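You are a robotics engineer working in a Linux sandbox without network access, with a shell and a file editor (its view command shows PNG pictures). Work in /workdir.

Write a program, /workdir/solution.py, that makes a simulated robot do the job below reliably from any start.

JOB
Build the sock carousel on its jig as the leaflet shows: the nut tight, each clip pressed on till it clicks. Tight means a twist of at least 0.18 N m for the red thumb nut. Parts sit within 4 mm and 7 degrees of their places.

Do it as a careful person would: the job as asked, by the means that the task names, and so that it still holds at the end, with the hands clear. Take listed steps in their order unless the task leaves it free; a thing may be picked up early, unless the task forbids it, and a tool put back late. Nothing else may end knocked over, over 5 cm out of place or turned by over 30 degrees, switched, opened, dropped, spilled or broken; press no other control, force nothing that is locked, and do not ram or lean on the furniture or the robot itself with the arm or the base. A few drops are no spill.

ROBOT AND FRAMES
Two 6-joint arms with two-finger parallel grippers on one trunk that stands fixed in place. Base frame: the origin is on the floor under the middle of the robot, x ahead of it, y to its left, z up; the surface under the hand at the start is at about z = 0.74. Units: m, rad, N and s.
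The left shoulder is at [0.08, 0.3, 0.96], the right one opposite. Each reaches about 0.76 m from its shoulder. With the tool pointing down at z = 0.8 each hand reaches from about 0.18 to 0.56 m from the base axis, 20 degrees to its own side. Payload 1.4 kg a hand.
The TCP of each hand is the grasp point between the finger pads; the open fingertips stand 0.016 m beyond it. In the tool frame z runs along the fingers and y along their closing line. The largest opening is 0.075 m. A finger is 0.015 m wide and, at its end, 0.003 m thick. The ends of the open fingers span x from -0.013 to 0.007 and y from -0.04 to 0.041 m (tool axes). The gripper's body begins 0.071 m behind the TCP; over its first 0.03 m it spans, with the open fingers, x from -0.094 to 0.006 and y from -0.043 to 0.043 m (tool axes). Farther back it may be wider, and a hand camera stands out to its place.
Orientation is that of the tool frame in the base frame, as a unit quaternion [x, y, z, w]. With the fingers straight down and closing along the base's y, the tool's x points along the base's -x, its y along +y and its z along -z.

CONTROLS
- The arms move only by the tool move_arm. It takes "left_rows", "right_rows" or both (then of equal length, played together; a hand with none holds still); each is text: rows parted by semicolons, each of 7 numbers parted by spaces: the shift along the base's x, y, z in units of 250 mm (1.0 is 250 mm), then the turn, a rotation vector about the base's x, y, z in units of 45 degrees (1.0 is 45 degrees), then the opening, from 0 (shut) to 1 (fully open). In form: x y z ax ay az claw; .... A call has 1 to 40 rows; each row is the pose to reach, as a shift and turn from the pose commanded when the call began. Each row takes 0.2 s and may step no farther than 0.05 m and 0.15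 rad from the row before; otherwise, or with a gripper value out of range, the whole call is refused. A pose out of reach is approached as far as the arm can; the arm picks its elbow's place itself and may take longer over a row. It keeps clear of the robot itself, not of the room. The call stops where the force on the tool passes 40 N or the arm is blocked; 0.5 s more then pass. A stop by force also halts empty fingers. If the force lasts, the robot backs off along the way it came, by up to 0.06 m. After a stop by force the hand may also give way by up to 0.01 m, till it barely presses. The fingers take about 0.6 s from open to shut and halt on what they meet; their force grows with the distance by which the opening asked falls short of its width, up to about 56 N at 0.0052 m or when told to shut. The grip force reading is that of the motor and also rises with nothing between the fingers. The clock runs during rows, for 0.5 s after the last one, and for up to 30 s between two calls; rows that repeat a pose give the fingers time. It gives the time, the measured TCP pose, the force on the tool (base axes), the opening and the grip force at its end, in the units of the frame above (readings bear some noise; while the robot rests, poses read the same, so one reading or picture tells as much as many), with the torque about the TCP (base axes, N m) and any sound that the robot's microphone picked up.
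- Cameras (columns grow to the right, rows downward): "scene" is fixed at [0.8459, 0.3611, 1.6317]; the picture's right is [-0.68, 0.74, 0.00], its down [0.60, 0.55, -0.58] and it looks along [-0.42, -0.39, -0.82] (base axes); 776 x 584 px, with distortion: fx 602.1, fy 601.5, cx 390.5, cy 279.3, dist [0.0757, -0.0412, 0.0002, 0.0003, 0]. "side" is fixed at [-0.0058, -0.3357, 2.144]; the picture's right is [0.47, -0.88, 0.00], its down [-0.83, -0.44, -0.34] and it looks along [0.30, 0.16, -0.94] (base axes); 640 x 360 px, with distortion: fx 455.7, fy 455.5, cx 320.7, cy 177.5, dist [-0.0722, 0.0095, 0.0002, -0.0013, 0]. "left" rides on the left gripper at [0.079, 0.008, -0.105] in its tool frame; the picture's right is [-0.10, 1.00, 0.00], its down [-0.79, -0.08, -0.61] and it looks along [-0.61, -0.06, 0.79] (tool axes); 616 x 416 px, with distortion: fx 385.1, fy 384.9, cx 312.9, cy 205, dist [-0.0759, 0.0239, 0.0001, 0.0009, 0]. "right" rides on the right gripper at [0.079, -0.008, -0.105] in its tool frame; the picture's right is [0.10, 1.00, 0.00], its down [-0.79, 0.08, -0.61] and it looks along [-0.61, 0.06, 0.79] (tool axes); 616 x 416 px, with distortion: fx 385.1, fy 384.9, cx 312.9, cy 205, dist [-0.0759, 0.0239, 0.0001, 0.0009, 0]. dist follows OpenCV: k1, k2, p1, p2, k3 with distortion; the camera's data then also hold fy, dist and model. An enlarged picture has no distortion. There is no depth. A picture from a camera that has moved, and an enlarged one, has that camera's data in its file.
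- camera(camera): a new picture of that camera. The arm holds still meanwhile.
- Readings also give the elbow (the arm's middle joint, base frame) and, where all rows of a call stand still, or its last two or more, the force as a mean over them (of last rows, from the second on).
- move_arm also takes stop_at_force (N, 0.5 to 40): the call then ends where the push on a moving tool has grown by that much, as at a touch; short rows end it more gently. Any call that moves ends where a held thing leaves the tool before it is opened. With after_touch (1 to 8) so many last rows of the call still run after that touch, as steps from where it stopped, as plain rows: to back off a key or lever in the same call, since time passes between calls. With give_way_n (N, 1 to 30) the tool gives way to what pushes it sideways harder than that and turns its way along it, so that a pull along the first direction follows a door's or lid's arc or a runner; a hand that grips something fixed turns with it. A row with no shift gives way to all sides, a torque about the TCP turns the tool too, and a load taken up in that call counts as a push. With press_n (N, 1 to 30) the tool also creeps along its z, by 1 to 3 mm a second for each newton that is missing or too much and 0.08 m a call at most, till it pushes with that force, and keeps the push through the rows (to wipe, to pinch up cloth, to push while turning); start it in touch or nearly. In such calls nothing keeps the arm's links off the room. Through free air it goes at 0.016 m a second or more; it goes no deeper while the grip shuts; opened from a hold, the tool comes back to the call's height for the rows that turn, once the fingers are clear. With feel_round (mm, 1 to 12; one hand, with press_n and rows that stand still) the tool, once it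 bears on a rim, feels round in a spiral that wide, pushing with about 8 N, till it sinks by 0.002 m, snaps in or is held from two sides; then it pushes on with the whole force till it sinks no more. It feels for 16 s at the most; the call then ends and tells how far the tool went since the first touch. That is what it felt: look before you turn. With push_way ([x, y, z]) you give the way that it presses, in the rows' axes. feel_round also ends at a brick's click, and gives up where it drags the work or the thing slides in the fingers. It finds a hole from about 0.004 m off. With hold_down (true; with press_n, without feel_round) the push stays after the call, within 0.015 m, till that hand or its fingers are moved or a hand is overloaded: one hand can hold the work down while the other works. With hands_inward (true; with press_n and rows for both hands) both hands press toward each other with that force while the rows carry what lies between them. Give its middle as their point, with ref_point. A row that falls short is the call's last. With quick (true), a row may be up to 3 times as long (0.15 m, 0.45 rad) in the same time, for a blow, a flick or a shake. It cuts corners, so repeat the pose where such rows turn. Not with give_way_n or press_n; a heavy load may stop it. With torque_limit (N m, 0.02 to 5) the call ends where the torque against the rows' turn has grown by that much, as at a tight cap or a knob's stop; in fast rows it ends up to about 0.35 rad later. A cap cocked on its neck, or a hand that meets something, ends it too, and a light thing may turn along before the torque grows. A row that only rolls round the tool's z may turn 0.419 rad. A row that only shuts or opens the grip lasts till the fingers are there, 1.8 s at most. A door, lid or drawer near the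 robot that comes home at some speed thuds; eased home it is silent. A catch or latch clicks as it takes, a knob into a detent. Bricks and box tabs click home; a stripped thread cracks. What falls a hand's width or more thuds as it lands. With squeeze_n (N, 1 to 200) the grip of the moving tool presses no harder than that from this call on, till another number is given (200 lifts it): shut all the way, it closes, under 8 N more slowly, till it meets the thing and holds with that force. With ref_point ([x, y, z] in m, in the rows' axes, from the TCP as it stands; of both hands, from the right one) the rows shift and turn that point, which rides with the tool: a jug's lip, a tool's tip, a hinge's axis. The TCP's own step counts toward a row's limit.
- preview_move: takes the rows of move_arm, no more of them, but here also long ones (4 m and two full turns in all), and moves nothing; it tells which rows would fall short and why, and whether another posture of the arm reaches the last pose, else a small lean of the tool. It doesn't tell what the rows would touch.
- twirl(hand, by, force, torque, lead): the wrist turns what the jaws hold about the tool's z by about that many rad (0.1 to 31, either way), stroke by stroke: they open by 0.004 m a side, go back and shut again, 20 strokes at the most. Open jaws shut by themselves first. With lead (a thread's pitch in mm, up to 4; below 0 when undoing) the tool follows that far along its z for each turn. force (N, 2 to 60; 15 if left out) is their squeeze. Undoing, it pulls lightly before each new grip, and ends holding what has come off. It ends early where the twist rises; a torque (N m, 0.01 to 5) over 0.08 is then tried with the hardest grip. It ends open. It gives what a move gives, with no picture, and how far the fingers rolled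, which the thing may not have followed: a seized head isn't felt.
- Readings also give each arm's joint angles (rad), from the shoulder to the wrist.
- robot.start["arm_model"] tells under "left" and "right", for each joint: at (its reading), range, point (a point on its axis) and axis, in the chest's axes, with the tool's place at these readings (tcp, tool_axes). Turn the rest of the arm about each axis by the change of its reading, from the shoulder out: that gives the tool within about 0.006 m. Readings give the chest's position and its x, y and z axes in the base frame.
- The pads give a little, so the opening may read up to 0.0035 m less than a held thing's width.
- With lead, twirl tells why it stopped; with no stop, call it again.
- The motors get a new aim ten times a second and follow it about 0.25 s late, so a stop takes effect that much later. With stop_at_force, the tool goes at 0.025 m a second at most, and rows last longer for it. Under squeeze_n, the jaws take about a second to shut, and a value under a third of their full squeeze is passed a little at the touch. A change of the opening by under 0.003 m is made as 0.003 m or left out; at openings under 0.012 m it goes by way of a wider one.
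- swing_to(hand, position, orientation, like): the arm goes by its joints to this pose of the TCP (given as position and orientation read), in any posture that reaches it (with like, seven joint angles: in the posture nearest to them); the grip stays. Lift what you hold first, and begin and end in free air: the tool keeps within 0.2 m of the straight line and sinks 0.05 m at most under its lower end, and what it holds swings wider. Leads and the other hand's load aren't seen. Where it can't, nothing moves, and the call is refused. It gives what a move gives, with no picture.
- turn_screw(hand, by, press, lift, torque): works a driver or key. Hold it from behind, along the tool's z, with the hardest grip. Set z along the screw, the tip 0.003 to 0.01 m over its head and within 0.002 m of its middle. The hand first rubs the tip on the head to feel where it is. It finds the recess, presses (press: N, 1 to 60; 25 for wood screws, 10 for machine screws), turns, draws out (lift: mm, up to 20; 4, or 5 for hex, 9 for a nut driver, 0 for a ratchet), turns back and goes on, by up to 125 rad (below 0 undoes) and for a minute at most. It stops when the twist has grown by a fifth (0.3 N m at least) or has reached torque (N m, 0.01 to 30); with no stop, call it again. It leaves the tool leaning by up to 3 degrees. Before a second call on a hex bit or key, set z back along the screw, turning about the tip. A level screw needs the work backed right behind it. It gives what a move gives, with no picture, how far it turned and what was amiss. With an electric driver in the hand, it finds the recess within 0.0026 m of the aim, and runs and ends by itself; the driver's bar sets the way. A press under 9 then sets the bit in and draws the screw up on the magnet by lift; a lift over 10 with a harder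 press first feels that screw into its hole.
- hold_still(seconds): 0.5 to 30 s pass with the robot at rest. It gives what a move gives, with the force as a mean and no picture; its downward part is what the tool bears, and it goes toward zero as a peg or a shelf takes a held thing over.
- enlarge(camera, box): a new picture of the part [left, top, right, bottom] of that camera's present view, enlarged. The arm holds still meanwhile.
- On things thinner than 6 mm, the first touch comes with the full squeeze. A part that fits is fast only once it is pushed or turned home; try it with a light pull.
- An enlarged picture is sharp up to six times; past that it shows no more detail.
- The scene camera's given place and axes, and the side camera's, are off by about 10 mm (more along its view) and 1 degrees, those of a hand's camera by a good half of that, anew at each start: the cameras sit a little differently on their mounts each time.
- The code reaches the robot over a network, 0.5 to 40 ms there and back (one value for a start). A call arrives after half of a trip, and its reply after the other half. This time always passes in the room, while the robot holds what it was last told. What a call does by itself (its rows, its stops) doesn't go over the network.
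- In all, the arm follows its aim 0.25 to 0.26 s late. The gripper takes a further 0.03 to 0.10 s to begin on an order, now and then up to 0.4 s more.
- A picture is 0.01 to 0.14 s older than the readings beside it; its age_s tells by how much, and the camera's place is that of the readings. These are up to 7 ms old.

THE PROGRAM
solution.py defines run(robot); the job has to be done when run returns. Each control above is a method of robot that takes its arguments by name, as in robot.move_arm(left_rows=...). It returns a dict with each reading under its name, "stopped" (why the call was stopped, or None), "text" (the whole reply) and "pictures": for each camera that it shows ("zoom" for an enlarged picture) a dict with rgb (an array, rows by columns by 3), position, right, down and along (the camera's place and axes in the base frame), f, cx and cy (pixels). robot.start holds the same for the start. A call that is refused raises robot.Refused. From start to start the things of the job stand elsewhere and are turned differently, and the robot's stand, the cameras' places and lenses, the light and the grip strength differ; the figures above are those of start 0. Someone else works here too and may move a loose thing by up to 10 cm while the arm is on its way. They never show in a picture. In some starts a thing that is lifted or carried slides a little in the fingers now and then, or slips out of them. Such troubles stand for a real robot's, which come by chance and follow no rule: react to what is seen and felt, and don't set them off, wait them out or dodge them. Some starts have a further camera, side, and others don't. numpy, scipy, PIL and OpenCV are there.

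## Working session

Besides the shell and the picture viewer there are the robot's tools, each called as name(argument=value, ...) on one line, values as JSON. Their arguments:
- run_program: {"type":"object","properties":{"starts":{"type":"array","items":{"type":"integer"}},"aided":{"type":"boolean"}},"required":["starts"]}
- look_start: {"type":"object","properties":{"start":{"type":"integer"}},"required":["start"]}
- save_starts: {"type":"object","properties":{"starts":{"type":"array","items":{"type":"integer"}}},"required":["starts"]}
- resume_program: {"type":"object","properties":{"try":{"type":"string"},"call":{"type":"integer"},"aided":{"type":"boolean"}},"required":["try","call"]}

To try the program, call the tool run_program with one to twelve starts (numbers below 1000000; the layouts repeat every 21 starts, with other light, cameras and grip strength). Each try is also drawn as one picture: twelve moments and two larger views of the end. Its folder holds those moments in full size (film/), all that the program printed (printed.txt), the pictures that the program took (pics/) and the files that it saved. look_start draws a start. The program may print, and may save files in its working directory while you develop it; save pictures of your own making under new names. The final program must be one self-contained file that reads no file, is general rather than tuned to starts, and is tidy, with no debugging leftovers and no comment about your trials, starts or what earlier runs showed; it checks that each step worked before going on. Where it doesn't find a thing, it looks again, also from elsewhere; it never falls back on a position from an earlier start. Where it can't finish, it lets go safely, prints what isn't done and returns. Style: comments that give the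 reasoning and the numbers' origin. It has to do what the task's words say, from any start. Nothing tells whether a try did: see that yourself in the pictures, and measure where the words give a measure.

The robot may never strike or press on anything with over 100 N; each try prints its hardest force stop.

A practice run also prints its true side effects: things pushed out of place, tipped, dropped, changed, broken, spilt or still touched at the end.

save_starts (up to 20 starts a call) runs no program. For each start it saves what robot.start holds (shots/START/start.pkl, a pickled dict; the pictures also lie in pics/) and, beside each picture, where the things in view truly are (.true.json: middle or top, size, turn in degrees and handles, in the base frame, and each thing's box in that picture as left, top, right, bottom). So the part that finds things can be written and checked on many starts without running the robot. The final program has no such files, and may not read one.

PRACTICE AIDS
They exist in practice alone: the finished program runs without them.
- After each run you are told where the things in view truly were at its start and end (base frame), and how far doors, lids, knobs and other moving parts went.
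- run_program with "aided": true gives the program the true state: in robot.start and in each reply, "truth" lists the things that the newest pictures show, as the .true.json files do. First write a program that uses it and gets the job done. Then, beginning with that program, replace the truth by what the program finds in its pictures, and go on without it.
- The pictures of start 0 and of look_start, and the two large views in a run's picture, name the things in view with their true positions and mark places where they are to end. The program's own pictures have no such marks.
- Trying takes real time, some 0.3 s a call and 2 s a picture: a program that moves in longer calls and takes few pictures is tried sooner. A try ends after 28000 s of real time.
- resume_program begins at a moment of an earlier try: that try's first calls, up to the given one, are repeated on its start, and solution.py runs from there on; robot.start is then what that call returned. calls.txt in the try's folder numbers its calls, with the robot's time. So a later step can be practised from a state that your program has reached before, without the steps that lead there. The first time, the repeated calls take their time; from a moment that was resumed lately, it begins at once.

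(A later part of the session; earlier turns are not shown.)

```bash
cd /workdir && ls && wc -l src/*.py && ls runs | tail -15
```

```text
G.pkl
__pycache__
ak.py
alltruth.pkl
arms.pkl
ba1.pkl
ba1.py
ba2.py
ba3.py
blue.pkl
build.py
cal0.pkl
cal1.py
cal2.py
cal8.pkl
core.py
cs.py
d1.py
d2.py
d3.py
d4.py
det.py
dev.py
disc.pkl
e1.py
e2.py
e3.py
e4.py
e5.py
e6.py
e7.py
ed.py
feas.py
fing.pkl
fing.py
fing2.py
full.py
hard.py
kin0.py
kin1.pkl
kin1.py
kin2.py
kin3.py
layout.pkl
mk.py
montage.py
ms.py
nut.pkl
nut2.pkl
nv.py
off.py
off2.py
p1.py
parts.pkl
pics
pz.pkl
pz.py
q1.py
q2.py
q3.py
q4.py
q5.py
q6.py
q7.py
q8.py
q9.py
rec.py
ref1.py
ref2.py
rel.py
runs
s1.txt
s2.pkl
s2.txt
s2old.pkl
sc.py
scenes.pkl
shots
show.py
sim.py
solution.py
src
src_bak_033
src_bak_ctx3
src_bak_ctx4
start0
stats.py
t.py
t1.py
t2.py
tg.py
tight.pkl
top0.py
tru.py
ts.pkl
ts.py
ts2.py
tt.sh
tv.py
v
xl.py
    95 src/10_base.py
    71 src/20_shape.py
   227 src/30_view.py
   219 src/40_arm.py
   153 src/45_things.py
    78 src/50_find.py
    81 src/55_room.py
   149 src/60_hand.py
   256 src/70_cell.py
   366 src/75_parts.py
   303 src/80_plan.py
   375 src/85_handle.py
   453 src/90_build.py
  2826 total
030_start38
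031_start38
032_start38
033_start43
033_start46
033_start47
033_start48
033_start49
033_start50
033_start51
033_start58
033_start59
033_start60
033_start63
033_start66
```

```bash
cd /workdir && cat src/10_base.py src/20_shape.py src/30_view.py src/40_arm.py src/45_things.py
```

```text
import contextlib
import copy
import functools
from types import SimpleNamespace

import cv2
import numpy as np
from scipy.optimize import linear_sum_assignment
from scipy.spatial import ConvexHull
from scipy.spatial.transform import Rotation

MM = 0.001
DEG = np.pi / 180
X, Y, Z = np.eye(3)


# ---------------------------------------------------------------- poses (4 x 4 matrices)

def rot(vector):
    return cv2.Rodrigues(np.asarray(vector, float))[0]


def rotvec(matrix):
    return Rotation.from_matrix(matrix[:3, :3]).as_rotvec()


def pose(position=(0, 0, 0), rotation=None):
    t = np.eye(4)
    t[:3, 3] = position
    if rotation is not None:
        t[:3, :3] = rotation
    return t


def shift(x=0.0, y=0.0, z=0.0):
    return pose((x, y, z))


def turn(axis, angle):
    return pose(rotation=rot(np.asarray(axis) * angle))


def inv(t):
    return pose(-t[:3, :3].T @ t[:3, 3], t[:3, :3].T)


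def apply(t, points):
    return np.asarray(points) @ t[:3, :3].T + t[:3, 3]


def twist(v):
    """The pose made of a shift v[:3] and a rotation vector v[3:]."""
    return pose(v[:3], rot(v[3:]))


def untwist(t):
    return np.r_[t[:3, 3], rotvec(t)]


def nudge(t, v):
    """t shifted by v[:3] and turned about its own origin by v[3:], both in the outer axes."""
    return pose(t[:3, 3] + v[:3], rot(v[3:]) @ t[:3, :3])


def gap(a, b):
    """The nudge that takes pose a to pose b."""
    return np.r_[b[:3, 3] - a[:3, 3], rotvec(b[:3, :3] @ a[:3, :3].T)]


def unit(v):
    return v / max(np.linalg.norm(v), 1e-12)


def norm(v):
    return float(np.linalg.norm(v))


def wrap(angle, period=2 * np.pi):
    return (angle + period / 2) % period - period / 2


def heading(v):
    return np.arctan2(v[1], v[0])


def grid_of(*axes):
    return np.stack(np.meshgrid(*axes, indexing="ij"), -1).reshape(-1, len(axes))


def ramp(value, low, high):
    return np.clip((value - low) / (high - low), 0, 1)


def angle_between(a, b):
    return np.arccos(np.clip(unit(a) @ unit(b), -1, 1))


# ---------------------------------------------------------------- shapes

class Shape:
    """A rigid thing made of convex pieces, with the edges that a picture of it shows.

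    A piece is a cloud of corners. A mark is a closed line drawn on a face (the mouth of a
    hole), given with that face's normal. tint is the mix of a picture's tones in which the
    thing outdoes all that may be behind it."""

    def __init__(self, pieces, marks=(), tint=None):
        self.corners, self.planes, self.tint = [], [], tint
        edges, normals, sharp = [], [], []
        count = 0
        for piece in pieces:
            hull = ConvexHull(piece)
            # Where two pieces share their corners they meet in a seam, which doesn't show.
            shared = [np.isclose(piece[:, None], other).all(axis=2).any(axis=1) for other in pieces if other is not piece]
            self.planes.append(np.unique(hull.equations.round(7), axis=0))
            for i, face in enumerate(hull.simplices):
                for k, j in enumerate(hull.neighbors[i]):
                    bend = hull.equations[i, :3] @ hull.equations[j, :3]
                    ends = np.delete(face, k)
                    if j > i and bend < 0.99999 and not any(s[ends].all() for s in shared):
                        edges.append(ends + count)
                        normals.append(hull.equations[[i, j], :3])
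                        sharp.append(bend < np.cos(35 * DEG))
            self.corners.append(piece)
            count += len(piece)
        self.pieces = list(self.corners)
        for line, normal in marks:
            for i in range(len(line)):
                edges.append([count + i, count + (i + 1) % len(line)])
                normals.append([normal, normal])
                sharp.append(True)
            self.corners.append(line)
            count += len(line)
        self.corners = np.vstack(self.corners)
        self.edges, self.normals, self.sharp = np.array(edges), np.array(normals), np.array(sharp)

    def hides(self, eye, points, margin=0.0):
        """Which points lie behind or within the shape as seen from eye (all in its frame)."""
        hidden = np.zeros(len(points), bool)
        rays = points - eye
        for planes in self.planes:
            out = planes[:, :3] @ eye + planes[:, 3] - margin
            rate = rays @ planes[:, :3].T
            cut = -out / np.where(np.abs(rate) < 1e-12, 1e-12, rate)
            enter = np.where(rate < 0, cut, 0).max(axis=1)
            leave = np.where(rate >= 0, cut, 1).min(axis=1)
            hidden |= enter < np.minimum(leave, 1)
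        return hidden


def circle(radius, z, x=0.0, y=0.0, n=20):
    a = np.arange(n) * 2 * np.pi / n
    return np.c_[x + radius * np.cos(a), y + radius * np.sin(a), np.full(n, z)] * MM


def post(radius, z0, z1, x=0.0, y=0.0, n=20, chamfer=0.0):
    rings = [circle(radius, z0, x, y, n), circle(radius, z1 - chamfer, x, y, n)]
    return np.vstack(rings + ([circle(radius - chamfer, z1, x, y, n)] if chamfer else []))


def prism(outline, z0, z1):
    return np.array([(x, y, z) for z in (z0, z1) for x, y in outline], float) * MM


def block(x0, x1, y0, y1, z0, z1):
    return prism([(x0, y0), (x1, y0), (x1, y1), (x0, y1)], z0, z1)


# ---------------------------------------------------------------- pictures and edge fitting

class View:
    """A picture without distortion. The camera's frame has x right, y down, z along the view."""

    def __init__(self, picture, camera=None):
        self.camera, self.q, self.terms = camera, None, None
        self.rgb = np.ascontiguousarray(picture["rgb"])
        self.f, self.centre = picture["f"], np.array([picture["cx"], picture["cy"]])
        if "dist" in picture:
            k = np.array([[self.f, 0, self.centre[0]], [0, picture["fy"], self.centre[1]], [0, 0, 1]])
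            even = k.copy()
            even[1, 1] = self.f
            maps = cv2.initUndistortRectifyMap(k, np.array(picture["dist"], float), None, even,
                                               self.rgb.shape[1::-1], cv2.CV_32FC1)
            self.rgb = cv2.remap(self.rgb, *maps, cv2.INTER_CUBIC, borderMode=cv2.BORDER_REPLICATE)
        axes = np.array([picture["right"], picture["down"], picture["along"]]).T
        self.given = pose(picture["position"], Rotation.from_matrix(axes).as_matrix())
        self.pose = self.given
        self.size = np.array(self.rgb.shape[1::-1])
        # On a log scale an edge is as strong in shadow as in light. Colour counts more than
        # brightness, since shadows have edges in brightness alone.
        r, g, b = np.log(cv2.GaussianBlur(self.rgb.astype(np.float32), (0, 0), 0.8) + 12).transpose(2, 0, 1)
        self.tones = np.dstack([(r + g + b) / 3, 1.2 * (r - g), 0.9 * (r + g) / 2 - 0.9 * b])
        self.known_slopes = {}

    def slopes(self, blur):
        """The tones' slopes along x and y, and their products, from which a step's height in any direction follows."""
        if blur not in self.known_slopes:
            image = cv2.GaussianBlur(self.tones, (0, 0), 0.8 * blur)
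            dx, dy = (cv2.Sobel(image, -1, *d) * (blur / 4) for d in ((1, 0), (0, 1)))
            self.known_slopes = {blur: (dx, dy, np.dstack([np.einsum("ijk,ijk->ij", a, b) for a, b in ((dx, dx), (dx, dy), (dy, dy))]))}
        return self.known_slopes[blur]

    def balance(self):
        """The colour cast, as the commonest tint of what is seen of the grey table."""
        uv = self.project(grid_of(np.arange(0.25, 0.65, 0.01), np.arange(-0.5, 0.6, 0.01), [TABLE]))
        light, *tint = sample(self.tones, uv[self.inside(uv)][:, None])[:, 0].T
        tint = np.array(tint).T[(light > np.log(70)) & (np.abs(tint).max(axis=0) < 0.45)]
        if len(tint) < 50:
            return np.zeros(3, np.float32)
        middle = np.median(tint, axis=0)
        for width in (0.15, 0.1, 0.06):
            weight = np.exp(-((tint - middle) ** 2).sum(axis=1) / width ** 2) + 1e-9
            middle = weight @ tint / weight.sum()
        return np.r_[0, middle].astype(np.float32)

    def without_picture(self):
        return SimpleNamespace(camera=self.camera, q=self.q, terms=self.terms, given=self.given)

    def reaches(self, point, widths):
        """Search widths given in mm at a point, as pixels."""
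        scale = self.f / norm(point - self.pose[:3, 3])
        return [max(3, int(width * MM * scale)) for width in widths]

    def pixels(self, points):
        """Pixels of points given in the camera's frame."""
        return points[..., :2] / np.maximum(points[..., 2:], 1e-3) * self.f + self.centre

    def project(self, points):
        return self.pixels(apply(inv(self.pose), points))

    def inside(self, uv, margin=0):
        return np.all((uv >= margin) & (uv <= self.size - 1 - margin), axis=-1)

    def rays(self, uv):
        xy = (np.asarray(uv, float) - self.centre) / self.f
        return np.concatenate([xy, np.ones_like(xy[..., :1])], axis=-1) @ self.pose[:3, :3].T

    def on_level(self, uv, z):
        rays = self.rays(uv)
        return self.pose[:3, 3] + rays * (z - self.pose[2, 3]) / rays[..., 2:]


def sample(image, uv):
    uv = np.asarray(uv, np.float32)
    flat = uv.reshape(len(uv), -1, 2)
    out = cv2.remap(image, flat[..., 0], flat[..., 1], cv2.INTER_LINEAR, borderMode=cv2.BORDER_REPLICATE)
    return out.reshape(uv.shape[:-1] + image.shape[2:])


class Edges:
    """Points on the visible edges of a shape, and the steps in the picture that lie near them.

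    seen is the shape's pose in the camera's frame; blockers are (shape, pose in that frame,
    margin) of things that may stand in the way."""

    def __init__(self, view, shape, seen, blockers=(), spacing=5.0):
        self.view = view
        eye = inv(seen)[:3, 3]
        a, b = shape.corners[shape.edges].transpose(1, 0, 2)
        facing = np.einsum("ekj,ej->ek", shape.normals, eye - a) > 0
        outline = facing[:, 0] != facing[:, 1]
        shown = np.flatnonzero(outline | (shape.sharp & facing.any(axis=1)))
        ua, ub = view.pixels(apply(seen, a[shown])), view.pixels(apply(seen, b[shown]))
        ends = np.cumsum(np.minimum(np.linalg.norm(ub - ua, axis=1), 2000.0))
        at = np.arange(spacing / 2, ends[-1], spacing)
        k = np.searchsorted(ends, at)
        starts = np.r_[0, ends[:-1]]
        share = (at - starts[k]) / (ends[k] - starts[k])
        edge = shown[k]
        points = a[edge] + share[:, None] * (b - a)[edge]
        along = (ub - ua)[k] / np.linalg.norm((ub - ua)[k], axis=1, keepdims=True)
        keep = view.inside(view.pixels(apply(seen, points)), 4)
        keep[keep] = ~shape.hides(eye, points[keep], -0.08 * MM)
        for other, where, margin in blockers:
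            back = inv(where)
            keep[keep] = ~other.hides(back[:3, 3], apply(back @ seen, points[keep]), margin)
        self.edge, self.share, self.points = edge[keep], share[keep], points[keep]
        self.outline = outline[self.edge]
        self.along = along[keep]
        self.across = self.along[:, ::-1] * [-1, 1]
        self.uv = view.pixels(apply(seen, self.points))
        # On the silhouette, the side on which the thing lies (1 or -1 along across); elsewhere 0.
        self.inward, self.tint = np.zeros(len(self)), shape.tint
        if shape.tint is not None:
            aside = np.c_[self.across, 0 * self.inward] * 0.6 * MM
            for side in (1, -1):
                self.inward += side * shape.hides(eye, apply(inv(seen), 2 * (apply(seen, self.points) + side * aside)))

    def __len__(self):
        return len(self.points)

    def search(self, reach):
        """Finds the three strongest steps within reach pixels across each point's edge."""
        steps = np.arange(-reach - 2, reach + 3)
        uv = (self.uv[:, None, None] + steps[:, None, None] * self.across[:, None, None]
              + np.array([-1.5, 0, 1.5])[:, None] * self.along[:, None, None])
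        strip = sample(self.view.tones, uv).mean(axis=2)
        slope = np.linalg.norm(strip[:, 2:] - strip[:, :-2], axis=2)
        if self.tint is not None:
            # On the silhouette only a step into the thing's colour counts, not a shadow or a highlight.
            rise = (strip[:, 2:] - strip[:, :-2]) @ self.tint * self.inward[:, None]
            slope = np.where(self.inward[:, None] != 0, np.minimum(slope, 2.5 * np.maximum(rise, 0)), slope)
        before, here, after = slope[:, :-2], slope[:, 1:-1], slope[:, 2:]
        peaks = np.where((here >= before) & (here > after), here, 0)
        best = np.argsort(-peaks, axis=1)[:, :3]
        before, here, after, peaks = (np.take_along_axis(v, best, 1) for v in (before, here, after, peaks))
        fine = np.clip(0.5 * (after - before) / np.maximum(2 * here - before - after, 1e-9), -0.5, 0.5)
        self.found = (self.uv * self.across).sum(axis=1)[:, None] + best - reach + fine
        # Grain makes steps of up to about 0.03; one of 0.15 is a sure edge.
        self.strength = np.clip((peaks - 0.03) / 0.12, 0, 1)
        return self

    def offsets(self, seen):
        return (self.view.pixels(apply(seen, self.points)) * self.across).sum(axis=1)

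    def match(self, seen, width):
        """Each point's distance to its likeliest step, and the weight that it deserves."""
        miss = self.found - self.offsets(seen)[:, None]
        weight = self.strength / (1 + (miss / width) ** 2) ** 2
        best = weight.argmax(axis=1)[:, None]
        return np.take_along_axis(miss, best, 1)[:, 0], np.take_along_axis(weight, best, 1)[:, 0]

    def rate_moves(self, moves, rates, blur):
        """How well each move lays the points on steps running their way, as a score up to 1.
        rates tells how far each point goes in the picture for each of a move's numbers."""
        pick = slice(None, None, len(self) // 300 + 1)
        uv = self.uv[pick, None] + moves @ rates[pick]
        dx, dy, products = self.view.slopes(blur)
        xx, xy, yy = sample(products, uv).transpose(2, 0, 1)
        nx, ny = self.across[pick].T[:, :, None]
        across = np.maximum(xx * nx * nx + 2 * xy * nx * ny + yy * ny * ny, 0)
        fit = np.sqrt(across) - 0.7 * np.sqrt(np.maximum(xx + yy - across, 0))
        if self.tint is not None:
            inward, tint = self.inward[pick, None], self.tint.astype(np.float32)
            rise = (sample(dx @ tint, uv) * nx + sample(dy @ tint, uv) * ny) * inward
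            fit = np.where(inward != 0, np.minimum(fit, 2.5 * rise), fit)
        return (np.clip(fit, -0.05, 0.2) * self.view.inside(uv)).mean(axis=0) / 0.2

    def best_shift(self, reach):
        """The best shift in the picture, up to reach pixels, and its score."""
        coarse = max(1, int(reach / 20))
        moves = grid_of(*[np.arange(-reach, reach + 1, coarse)] * 2)
        scores = self.rate_moves(moves, np.tile(np.eye(2), (len(self), 1, 1)), coarse)
        return moves[scores.argmax()], scores.max()


def search_edges(targets, moves, step):
    """The best of a lattice of small moves, step metres apart, where a fit might stick half way.
< truncated lines 349-503 >
...a slack that trails the last motion, and a scale error."""

    JOINT_MEAN = np.array([[0, 0, 0, 0, 0, 0], [0, 0.02, 0, 0.4, 0.2, 0], [0, 0, 0, 0, 0.1, 0],
                           [-0.13, -0.02, 0, -0.02, -0.08, -0.25], [0, 0, 0, 0, 0, 0]]) * DEG
    JOINT_SPREAD = np.array([[0.5, 0.5, 0.5, 3.5, 2.5, 4], [0.01, 0.05, 0.1, 0.4, 0.4, 0.01],
                             [0.01, 0.01, 0.01, 0.1, 0.1, 0.01], [0.06, 0.03, 0.05, 0.05, 0.05, 0.15],
                             [0.2, 0.2, 0.2, 0.2, 0.2, 0.15]]) * DEG
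    # What these terms leave unexplained in one posture, as joint angles.
    LEFT_OVER = np.array([0.06, 0.04, 0.04, 0.08, 0.08, 0.12]) * DEG
    SLOTS = {"left": slice(0, 42), "right": slice(42, 84), "scene": slice(84, 90), "side": slice(90, 96),
             "jig": slice(96, 102)}

    def __init__(self):
        # Measured against the level table, the arms' bases lean back by about 0.9 degrees.
        hand_mean = np.r_[self.JOINT_MEAN.ravel(), 0, 0, -5 * MM, 0, -0.9 * DEG, np.zeros(7)]
        hand_spread = np.r_[self.JOINT_SPREAD.ravel(), [20 * MM] * 3, np.array([0.12, 0.2, 0.6]) * DEG, [5 * MM] * 3, [0.6 * DEG] * 3]
        fixed_spread = [10 * MM, 10 * MM, 20 * MM] + [1 * DEG] * 3
        self.mean = np.r_[hand_mean, hand_mean, np.zeros(18)]
        # The jig stands level on the table; its place on it is open.
        spread = np.r_[hand_spread, hand_spread, fixed_spread, fixed_spread, 0.05, 0.05, 1e-5, 1e-5, 1e-5, 1.0]
        self.prior = np.diag(spread ** -2)
        # The fingertips lie only some millimetres from their reading, though they lean by
        # degrees: in an ordinary posture, an arm's errors nearly cancel at the TCP.
        for hand, side in SIDE.items():
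            usual = pose((0.4, 0.25 * side, 0.85), DOWN)
            rates, first = np.zeros((3, len(spread))), self.SLOTS[hand].start
            rates[:, first:first + 6] = jacobian(hand, inverse(hand, usual))[:3]
            rates[:, first + 30:first + 36] = moved_with(arm_base(hand), usual[:3, 3])[:3]
            self.prior += rates.T @ rates / (4 * MM) ** 2
        self.x = self.mean.copy()
        self.covariance = np.linalg.inv(self.prior)
        self.jig_guess = np.eye(4)
        self.sightings = []

    @property
    def jig(self):
        return nudge(self.jig_guess, self.x[self.SLOTS["jig"]])

    @staticmethod
    def terms(hand, q, trail):
        load = gravity(hand, q)
        return np.array([np.ones(6), load, np.tanh(load / 0.05), trail, q - UPRIGHT])

    def error(self, hand, terms):
        return (self.x[self.SLOTS[hand]][:30].reshape(5, 6) * terms).sum(axis=0)

    def base(self, hand):
        return nudge(pose(arm_base(hand)), self.x[self.SLOTS[hand]][30:36]) @ pose(-arm_base(hand))

    def tool(self, hand, q, trail=np.zeros(6)):
        """The tool's true pose when the joints read q."""
        return self.base(hand) @ forward(hand, q + self.error(hand, self.terms(hand, q, trail)))

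    def rough_joints(self, hand, tools):
        """What the joints read, but for sag and slack, when the tool truly has these poses."""
        return inverse(hand, inv(self.base(hand)) @ tools) - self.x[self.SLOTS[hand]][:6]

    def joints(self, hand, tool, trail=np.zeros(6)):
        """What the joints read when the tool truly has this pose."""
        rough = self.rough_joints(hand, tool)
        return rough + self.x[self.SLOTS[hand]][:6] - self.error(hand, self.terms(hand, rough, trail))

    def mount(self, camera):
        error = twist(self.x[self.SLOTS[camera]][-6:])
        return MOUNT[camera] @ error if camera in MOUNT else error

    def camera(self, view):
        hand = view.camera
        if hand in MOUNT:
            return self.base(hand) @ forward(hand, view.q + self.error(hand, view.terms)) @ self.mount(hand)
        return view.given @ self.mount(hand)

    def predict(self, view, thing):
        """The pose of the jig or of the camera's own hand in the camera's frame, how it changes
        with the unknowns, and the covariance that the model leaves unexplained."""
        camera, jig = self.camera(view), self.jig
        rates, noise = np.zeros((6, len(self.x))), np.diag([0.2 * MM] * 3 + [0.05 * DEG] * 3) ** 2
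        seen = inv(camera) @ jig if thing == "jig" else inv(self.mount(view.camera))
        slot = self.SLOTS[view.camera]
        rates[:, slot.stop - 6:slot.stop] = -moved_with(np.zeros(3), seen[:3, 3])
        if thing == "jig":
            rates[:, self.SLOTS["jig"]] = both(camera.T)
            if view.camera in MOUNT:
                joints = -both(camera.T) @ jacobian(view.camera, view.q, jig[:3, 3])
                rates[:, slot.start:slot.start + 30] = np.tile(joints, 5) * view.terms.ravel()
                rates[:, slot.start + 30:slot.start + 36] = -both(camera.T) @ moved_with(arm_base(view.camera), jig[:3, 3])
                noise += joints @ np.diag(self.LEFT_OVER ** 2) @ joints.T
        return seen, rates, noise

    def expect(self, view, thing):
        """That pose, and the covariance of its error."""
        seen, rates, noise = self.predict(view, thing)
        return seen, noise + rates @ self.covariance @ rates.T

    def add(self, view, thing, seen, covariance):
        self.sightings.append((view.without_picture(), thing, seen, covariance))
        for _ in range(3 if len(self.sightings) < 20 else 1):
            info = self.prior.copy()
            pull = info @ (self.mean - self.x)
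            for view, thing, seen, covariance in self.sightings:
                expected, rates, noise = self.predict(view, thing)
                miss = gap(expected, seen)
                weight = np.linalg.inv(covariance + noise)
                # A sighting that stays far from the rest is a wrong match: it counts for less.
                unsure = covariance + noise + rates @ self.covariance @ rates.T
                weight /= 1 + (miss @ np.linalg.solve(unsure, miss) / 25) ** 2
                info += rates.T @ weight @ rates
                pull += rates.T @ weight @ miss
            self.x += np.linalg.solve(info, pull)
        self.covariance = np.linalg.inv(info)


# ---------------------------------------------------------------- the things, measured from pictures (mm)

TABLE = 0.74
JIG_TOP = TABLE + 80 * MM
SLOT_TURN = 72 * DEG
PIN_RADIUS, PIN_TOP, STUD_TOP = 21.0, 9.0, 33.0
# How far the hub can turn clockwise in the jig's key.
HUB_STOP = -3.5 * DEG

# The jig's frame: the origin in the middle of the hub's plate, x along one of its five slots.
HUB = Shape([post(30, -7.5, 0, n=40), post(3.9, 0, STUD_TOP, chamfer=1)]
            + [apply(turn(Z, k * SLOT_TURN), post(3, 0, PIN_TOP, PIN_RADIUS, n=16)) for k in range(5)]
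            + [apply(turn(Z, (k + 0.5) * SLOT_TURN), prism([(14, 0), (29.8, 10.4), (29.8, -10.4)], 0, 5.6))
               for k in range(5)])
# The rim's edges are chamfered, and show 2 mm below its top.
RIM = Shape([post(128.2, -10.4, -2, n=96)], [(circle(65.9, -2, n=64), Z)])
STAND = Shape([post(100, -80, -10)])
SHELF = Shape([block(-90, 165, -437, 437, 817, 880)])

# The leaflet's frame: the origin under the middle of its lower edge, x away from the reader.
LEAFLET_LEAN = turn(Y, 30 * DEG)
LEAFLET = Shape([apply(shift(z=8 * MM) @ LEAFLET_LEAN, block(0, 3, -210, 210, 0, 305))])
BOARD_TOP = 12.0
BOARD = Shape([block(-145, 145, -64, 64, 0, BOARD_TOP)])


def fingers(opening, top=5):
    """Both fingers in the tool's frame, down to their top-th section. A section gives its z, the
    x of the back edge, and the y of the inner face and of the outer face in front and behind."""
    sections = [(15, -4.5, 0.1, 2.8, 2.8), (2.4, -17.9, 0.4, 5, 4.5), (-12, -26.7, 0.7, 7.6, 7.7),
                (-27.2, -37.4, 1, 13.9, 14.6), (-46, -70, 1.3, 21.8, 18.4), (-56, -94, 1.5, 25.5, 22)][:top + 1]
    rings = [[(6.2, inner, z), (6.2, front, z), (back, inner, z), (back, behind, z)]
             for z, back, inner, front, behind in sections]
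    return [(np.array(a + b) * MM + Y * opening / 2) * [1, side, 1] for side in (1, -1) for a, b in zip(rings, rings[1:])]


@functools.lru_cache(maxsize=None)
def hand_shape_mm(opening):
    return Shape(fingers(opening * MM) + [block(-94, 10, -65, 65, -100, -54)])


def hand_shape(opening):
    """The fingers and the gripper's front, as they stand in the way of their own camera."""
    return hand_shape_mm(round(opening / MM))


class Solid:
    """A box, or a cylinder along its z, that the robot keeps clear of. Sizes are in mm."""

    def __init__(self, place, low, high, cylinder=False):
        low, high = np.array(low) * MM, np.array(high) * MM
        self.place, self.half, self.cylinder = place @ pose((low + high) / 2), (high - low) / 2, cylinder

    def at(self, place):
        return Solid(place @ self.place, -self.half / MM, self.half / MM, self.cylinder)

    def distance(self, points):
        p = np.abs((points - self.place[:3, 3]) @ self.place[:3, :3])
        if self.cylinder:
            a, b = np.hypot(p[..., 0], p[..., 1]) - self.half[0], p[..., 2] - self.half[2]
            return np.hypot(np.maximum(a, 0), np.maximum(b, 0)) + np.minimum(np.maximum(a, b), 0)
        a, b, c = np.moveaxis(p - self.half, -1, 0)
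        outside = np.sqrt(np.maximum(a, 0) ** 2 + np.maximum(b, 0) ** 2 + np.maximum(c, 0) ** 2)
        return outside + np.minimum(np.maximum(np.maximum(a, b), c), 0)


def solid_box(x0, x1, y0, y1, z0, z1):
    return Solid(np.eye(4), (x0, y0, z0), (x1, y1, z1))


def solid_post(radius, z0, z1, x=0.0, y=0.0):
    return Solid(np.eye(4), (x - radius, y - radius, z0), (x + radius, y + radius, z1), True)


TINT = {"green": np.array([0, -1, 0]), "red": np.array([0, 1, -0.4]), "yellow": np.array([0, -0.6, 0.8]), "blue": np.array([0, -0.4, -0.9])}


class Kind:
    """A kind of part. Its origin is the lower mouth of its hole, with z up as it is fitted."""

    def __init__(self, name, colour, count, shape, solids, rests):
        self.name, self.colour, self.count, self.shape, self.solids = name, colour, count, shape, solids
        self.low, self.high = shape.corners.min(axis=0), shape.corners.max(axis=0)
        self.middle = (self.low + self.high) / 2
        # Balls that stand for the part when it is carried: its corners, and points along its edges.
        ends = shape.corners[shape.edges]
        points = (ends[:, :1] + np.linspace(0, 1, 16)[:, None] * (ends[:, 1:] - ends[:, :1])).reshape(-1, 3)
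        points = points[np.unique((points / (6 * MM)).round(), axis=0, return_index=True)[1]]
        self.balls = np.c_[points, np.zeros(len(points))]
        # Points spread through its body, where a picture has to show its colour.
        cloud = grid_of(*(np.linspace(a, b, max(5, int((b - a) / (3 * MM))) + 2)[1:-1] for a, b in zip(self.low, self.high)))
        inside = np.any([(cloud @ p[:, :3].T + p[:, 3]).max(axis=1) < -1 * MM for p in shape.planes], axis=0)
        self.body = cloud[inside][np.random.default_rng(0).permutation(inside.sum())[:60]]
        # The ways it can rest on a level top: its middle over the origin, its length along x.
        self.rests = []
        for rest in rests:
            rest = rest @ pose(-self.middle)
            self.rests.append(shift(z=-apply(rest, shape.corners)[:, 2].min()) @ rest)
        self.length = np.eye(3)[np.argmax(self.high - self.low)]
        self.round = self.high[0] - self.low[0] == self.high[1] - self.low[1] > self.high[2]

    def stands(self, place):
        return abs(place[2, :3] @ self.length) > 0.85

    def nearest_rest(self, place):
        return min(self.rests, key=lambda rest: norm(np.abs(rest[2, :3]) - np.abs(place[2, :3])))

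    def levelled(self, place):
        """The place turned about the part's middle into the nearest way of resting."""
        ups = [Z] + [rest[2, :3] * [side, side, 1] for rest in self.rests for side in (1, -1)]
        up = max(ups, key=lambda up: up @ place[2, :3])
        return place @ pose(self.middle) @ turn(unit(np.cross(up, place[2, :3])), angle_between(up, place[2, :3])) @ pose(-self.middle)


def clip_kind(colour, length, socket, hole, half_width, sections):
    body = np.array([(a * half, b * half_width, z) for a in (1, -1) for b in (1, -1) for z, half in sections]) * MM
    shape = Shape([post(socket, 0, 9.9, n=24), body], [(circle(hole, 0), -Z)], TINT[colour])
    # Lying, it rests on its socket and near the tip of its jaws.
    return Kind(colour + " clip", colour, 5, shape,
                [solid_post(socket, 0, 10), solid_box(-sections[0][1], sections[0][1], -half_width, half_width, 10, length)],
                [turn(Y, 93 * DEG), turn(Y, 91 * DEG) @ turn(Z, 90 * DEG)])


# An arm's head, round its hole, is a little higher than its bar.
ARM_TOP, HEAD_TOP = 11.2, 12.0
INNER_PEG, OUTER_PEG, PEG_TOP = 51.4, 102.6, 20.0
ARM = Kind("arm", "green", 5,
           Shape([block(-8.5, 115.5, -6.95, 6.95, 0, ARM_TOP), post(2.5, ARM_TOP, PEG_TOP, INNER_PEG, n=16, chamfer=1),
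                  post(3.5, ARM_TOP, PEG_TOP, OUTER_PEG, n=16, chamfer=1)],
                 [(circle(3.65, ARM_TOP), Z), (circle(3.65, 0), -Z), (np.array([(9.1, -6.5, ARM_TOP), (9.1, 6.5, ARM_TOP)]) * MM, Z)], TINT["green"]),
           [solid_box(-9, 115, -7, 7, 0, ARM_TOP), solid_post(2.5, ARM_TOP, 20, INNER_PEG), solid_post(3.5, ARM_TOP, 20, OUTER_PEG)],
           [np.eye(4)])
DISC = Kind("clamp disc", "white", 1, Shape([post(27.7, 0, 4, n=40), post(12.8, 4, 12, n=32)], [(circle(4.6, 12), Z), (circle(4.6, 0), -Z)]),
            [solid_post(28, 0, 4), solid_post(13, 4, 12)], [np.eye(4)])
NUT = Kind("thumb nut", "red", 1, Shape([post(7.6, 0, 6, n=24), post(14, 6, 16, n=32)], [(circle(4.2, 16), Z), (circle(4.2, 0), -Z)], TINT["red"]),
           [solid_post(7.6, 0, 6), solid_post(14, 6, 16)], [np.eye(4)])
# A clip's x stands on its two flat faces; the sections give its z and half its thickness there.
YELLOW = clip_kind("yellow", 47, 6.5, 2.65, 5.85, [(12.9, 6.05), (39.6, 5.0), (47, 2.35)])
BLUE = clip_kind("blue", 56, 8.3, 3.7, 7.5, [(12.8, 7.7), (46.3, 6.4), (56, 3.1)])
CLIPS = [YELLOW, BLUE]
KINDS = [ARM, DISC, NUT] + CLIPS

JIG_SOLIDS = [solid_post(130, -12, 0), solid_post(117, -80, -12), solid_post(31.5, 0, 6), solid_post(24, 0, 9), solid_post(4, 0, 35)]
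LEAFLET_SOLIDS = [solid_box(0, 6, -215, 215, -10, 310).at(shift(z=8 * MM) @ LEAFLET_LEAN), solid_box(0, 190, -215, 215, 0, 10),
                  solid_box(90, 190, -150, 150, 0, 160)]
BOARD_SOLIDS = [solid_box(-145, 145, -64, 64, 0, BOARD_TOP)] + [solid_post(3.5, BOARD_TOP, 21, x, y)
                                                               for x in range(-116, 117, 58) for y in (-36, 36)]
# The walls behind the table and to its right, from the jig's middle.
WALL_SOLIDS = [solid_box(570, 900, -900, 900, 0, 1500), solid_box(-300, 900, -1100, -760, 0, 1500)]
# The robot's own shelf, with 5 mm to spare since the arm refuses to come near it, and the mast on it.
TRUNK_SOLIDS = [solid_box(-90, 170, -442, 442, 812, 885), solid_post(45, 880, 1800, -20)]
```

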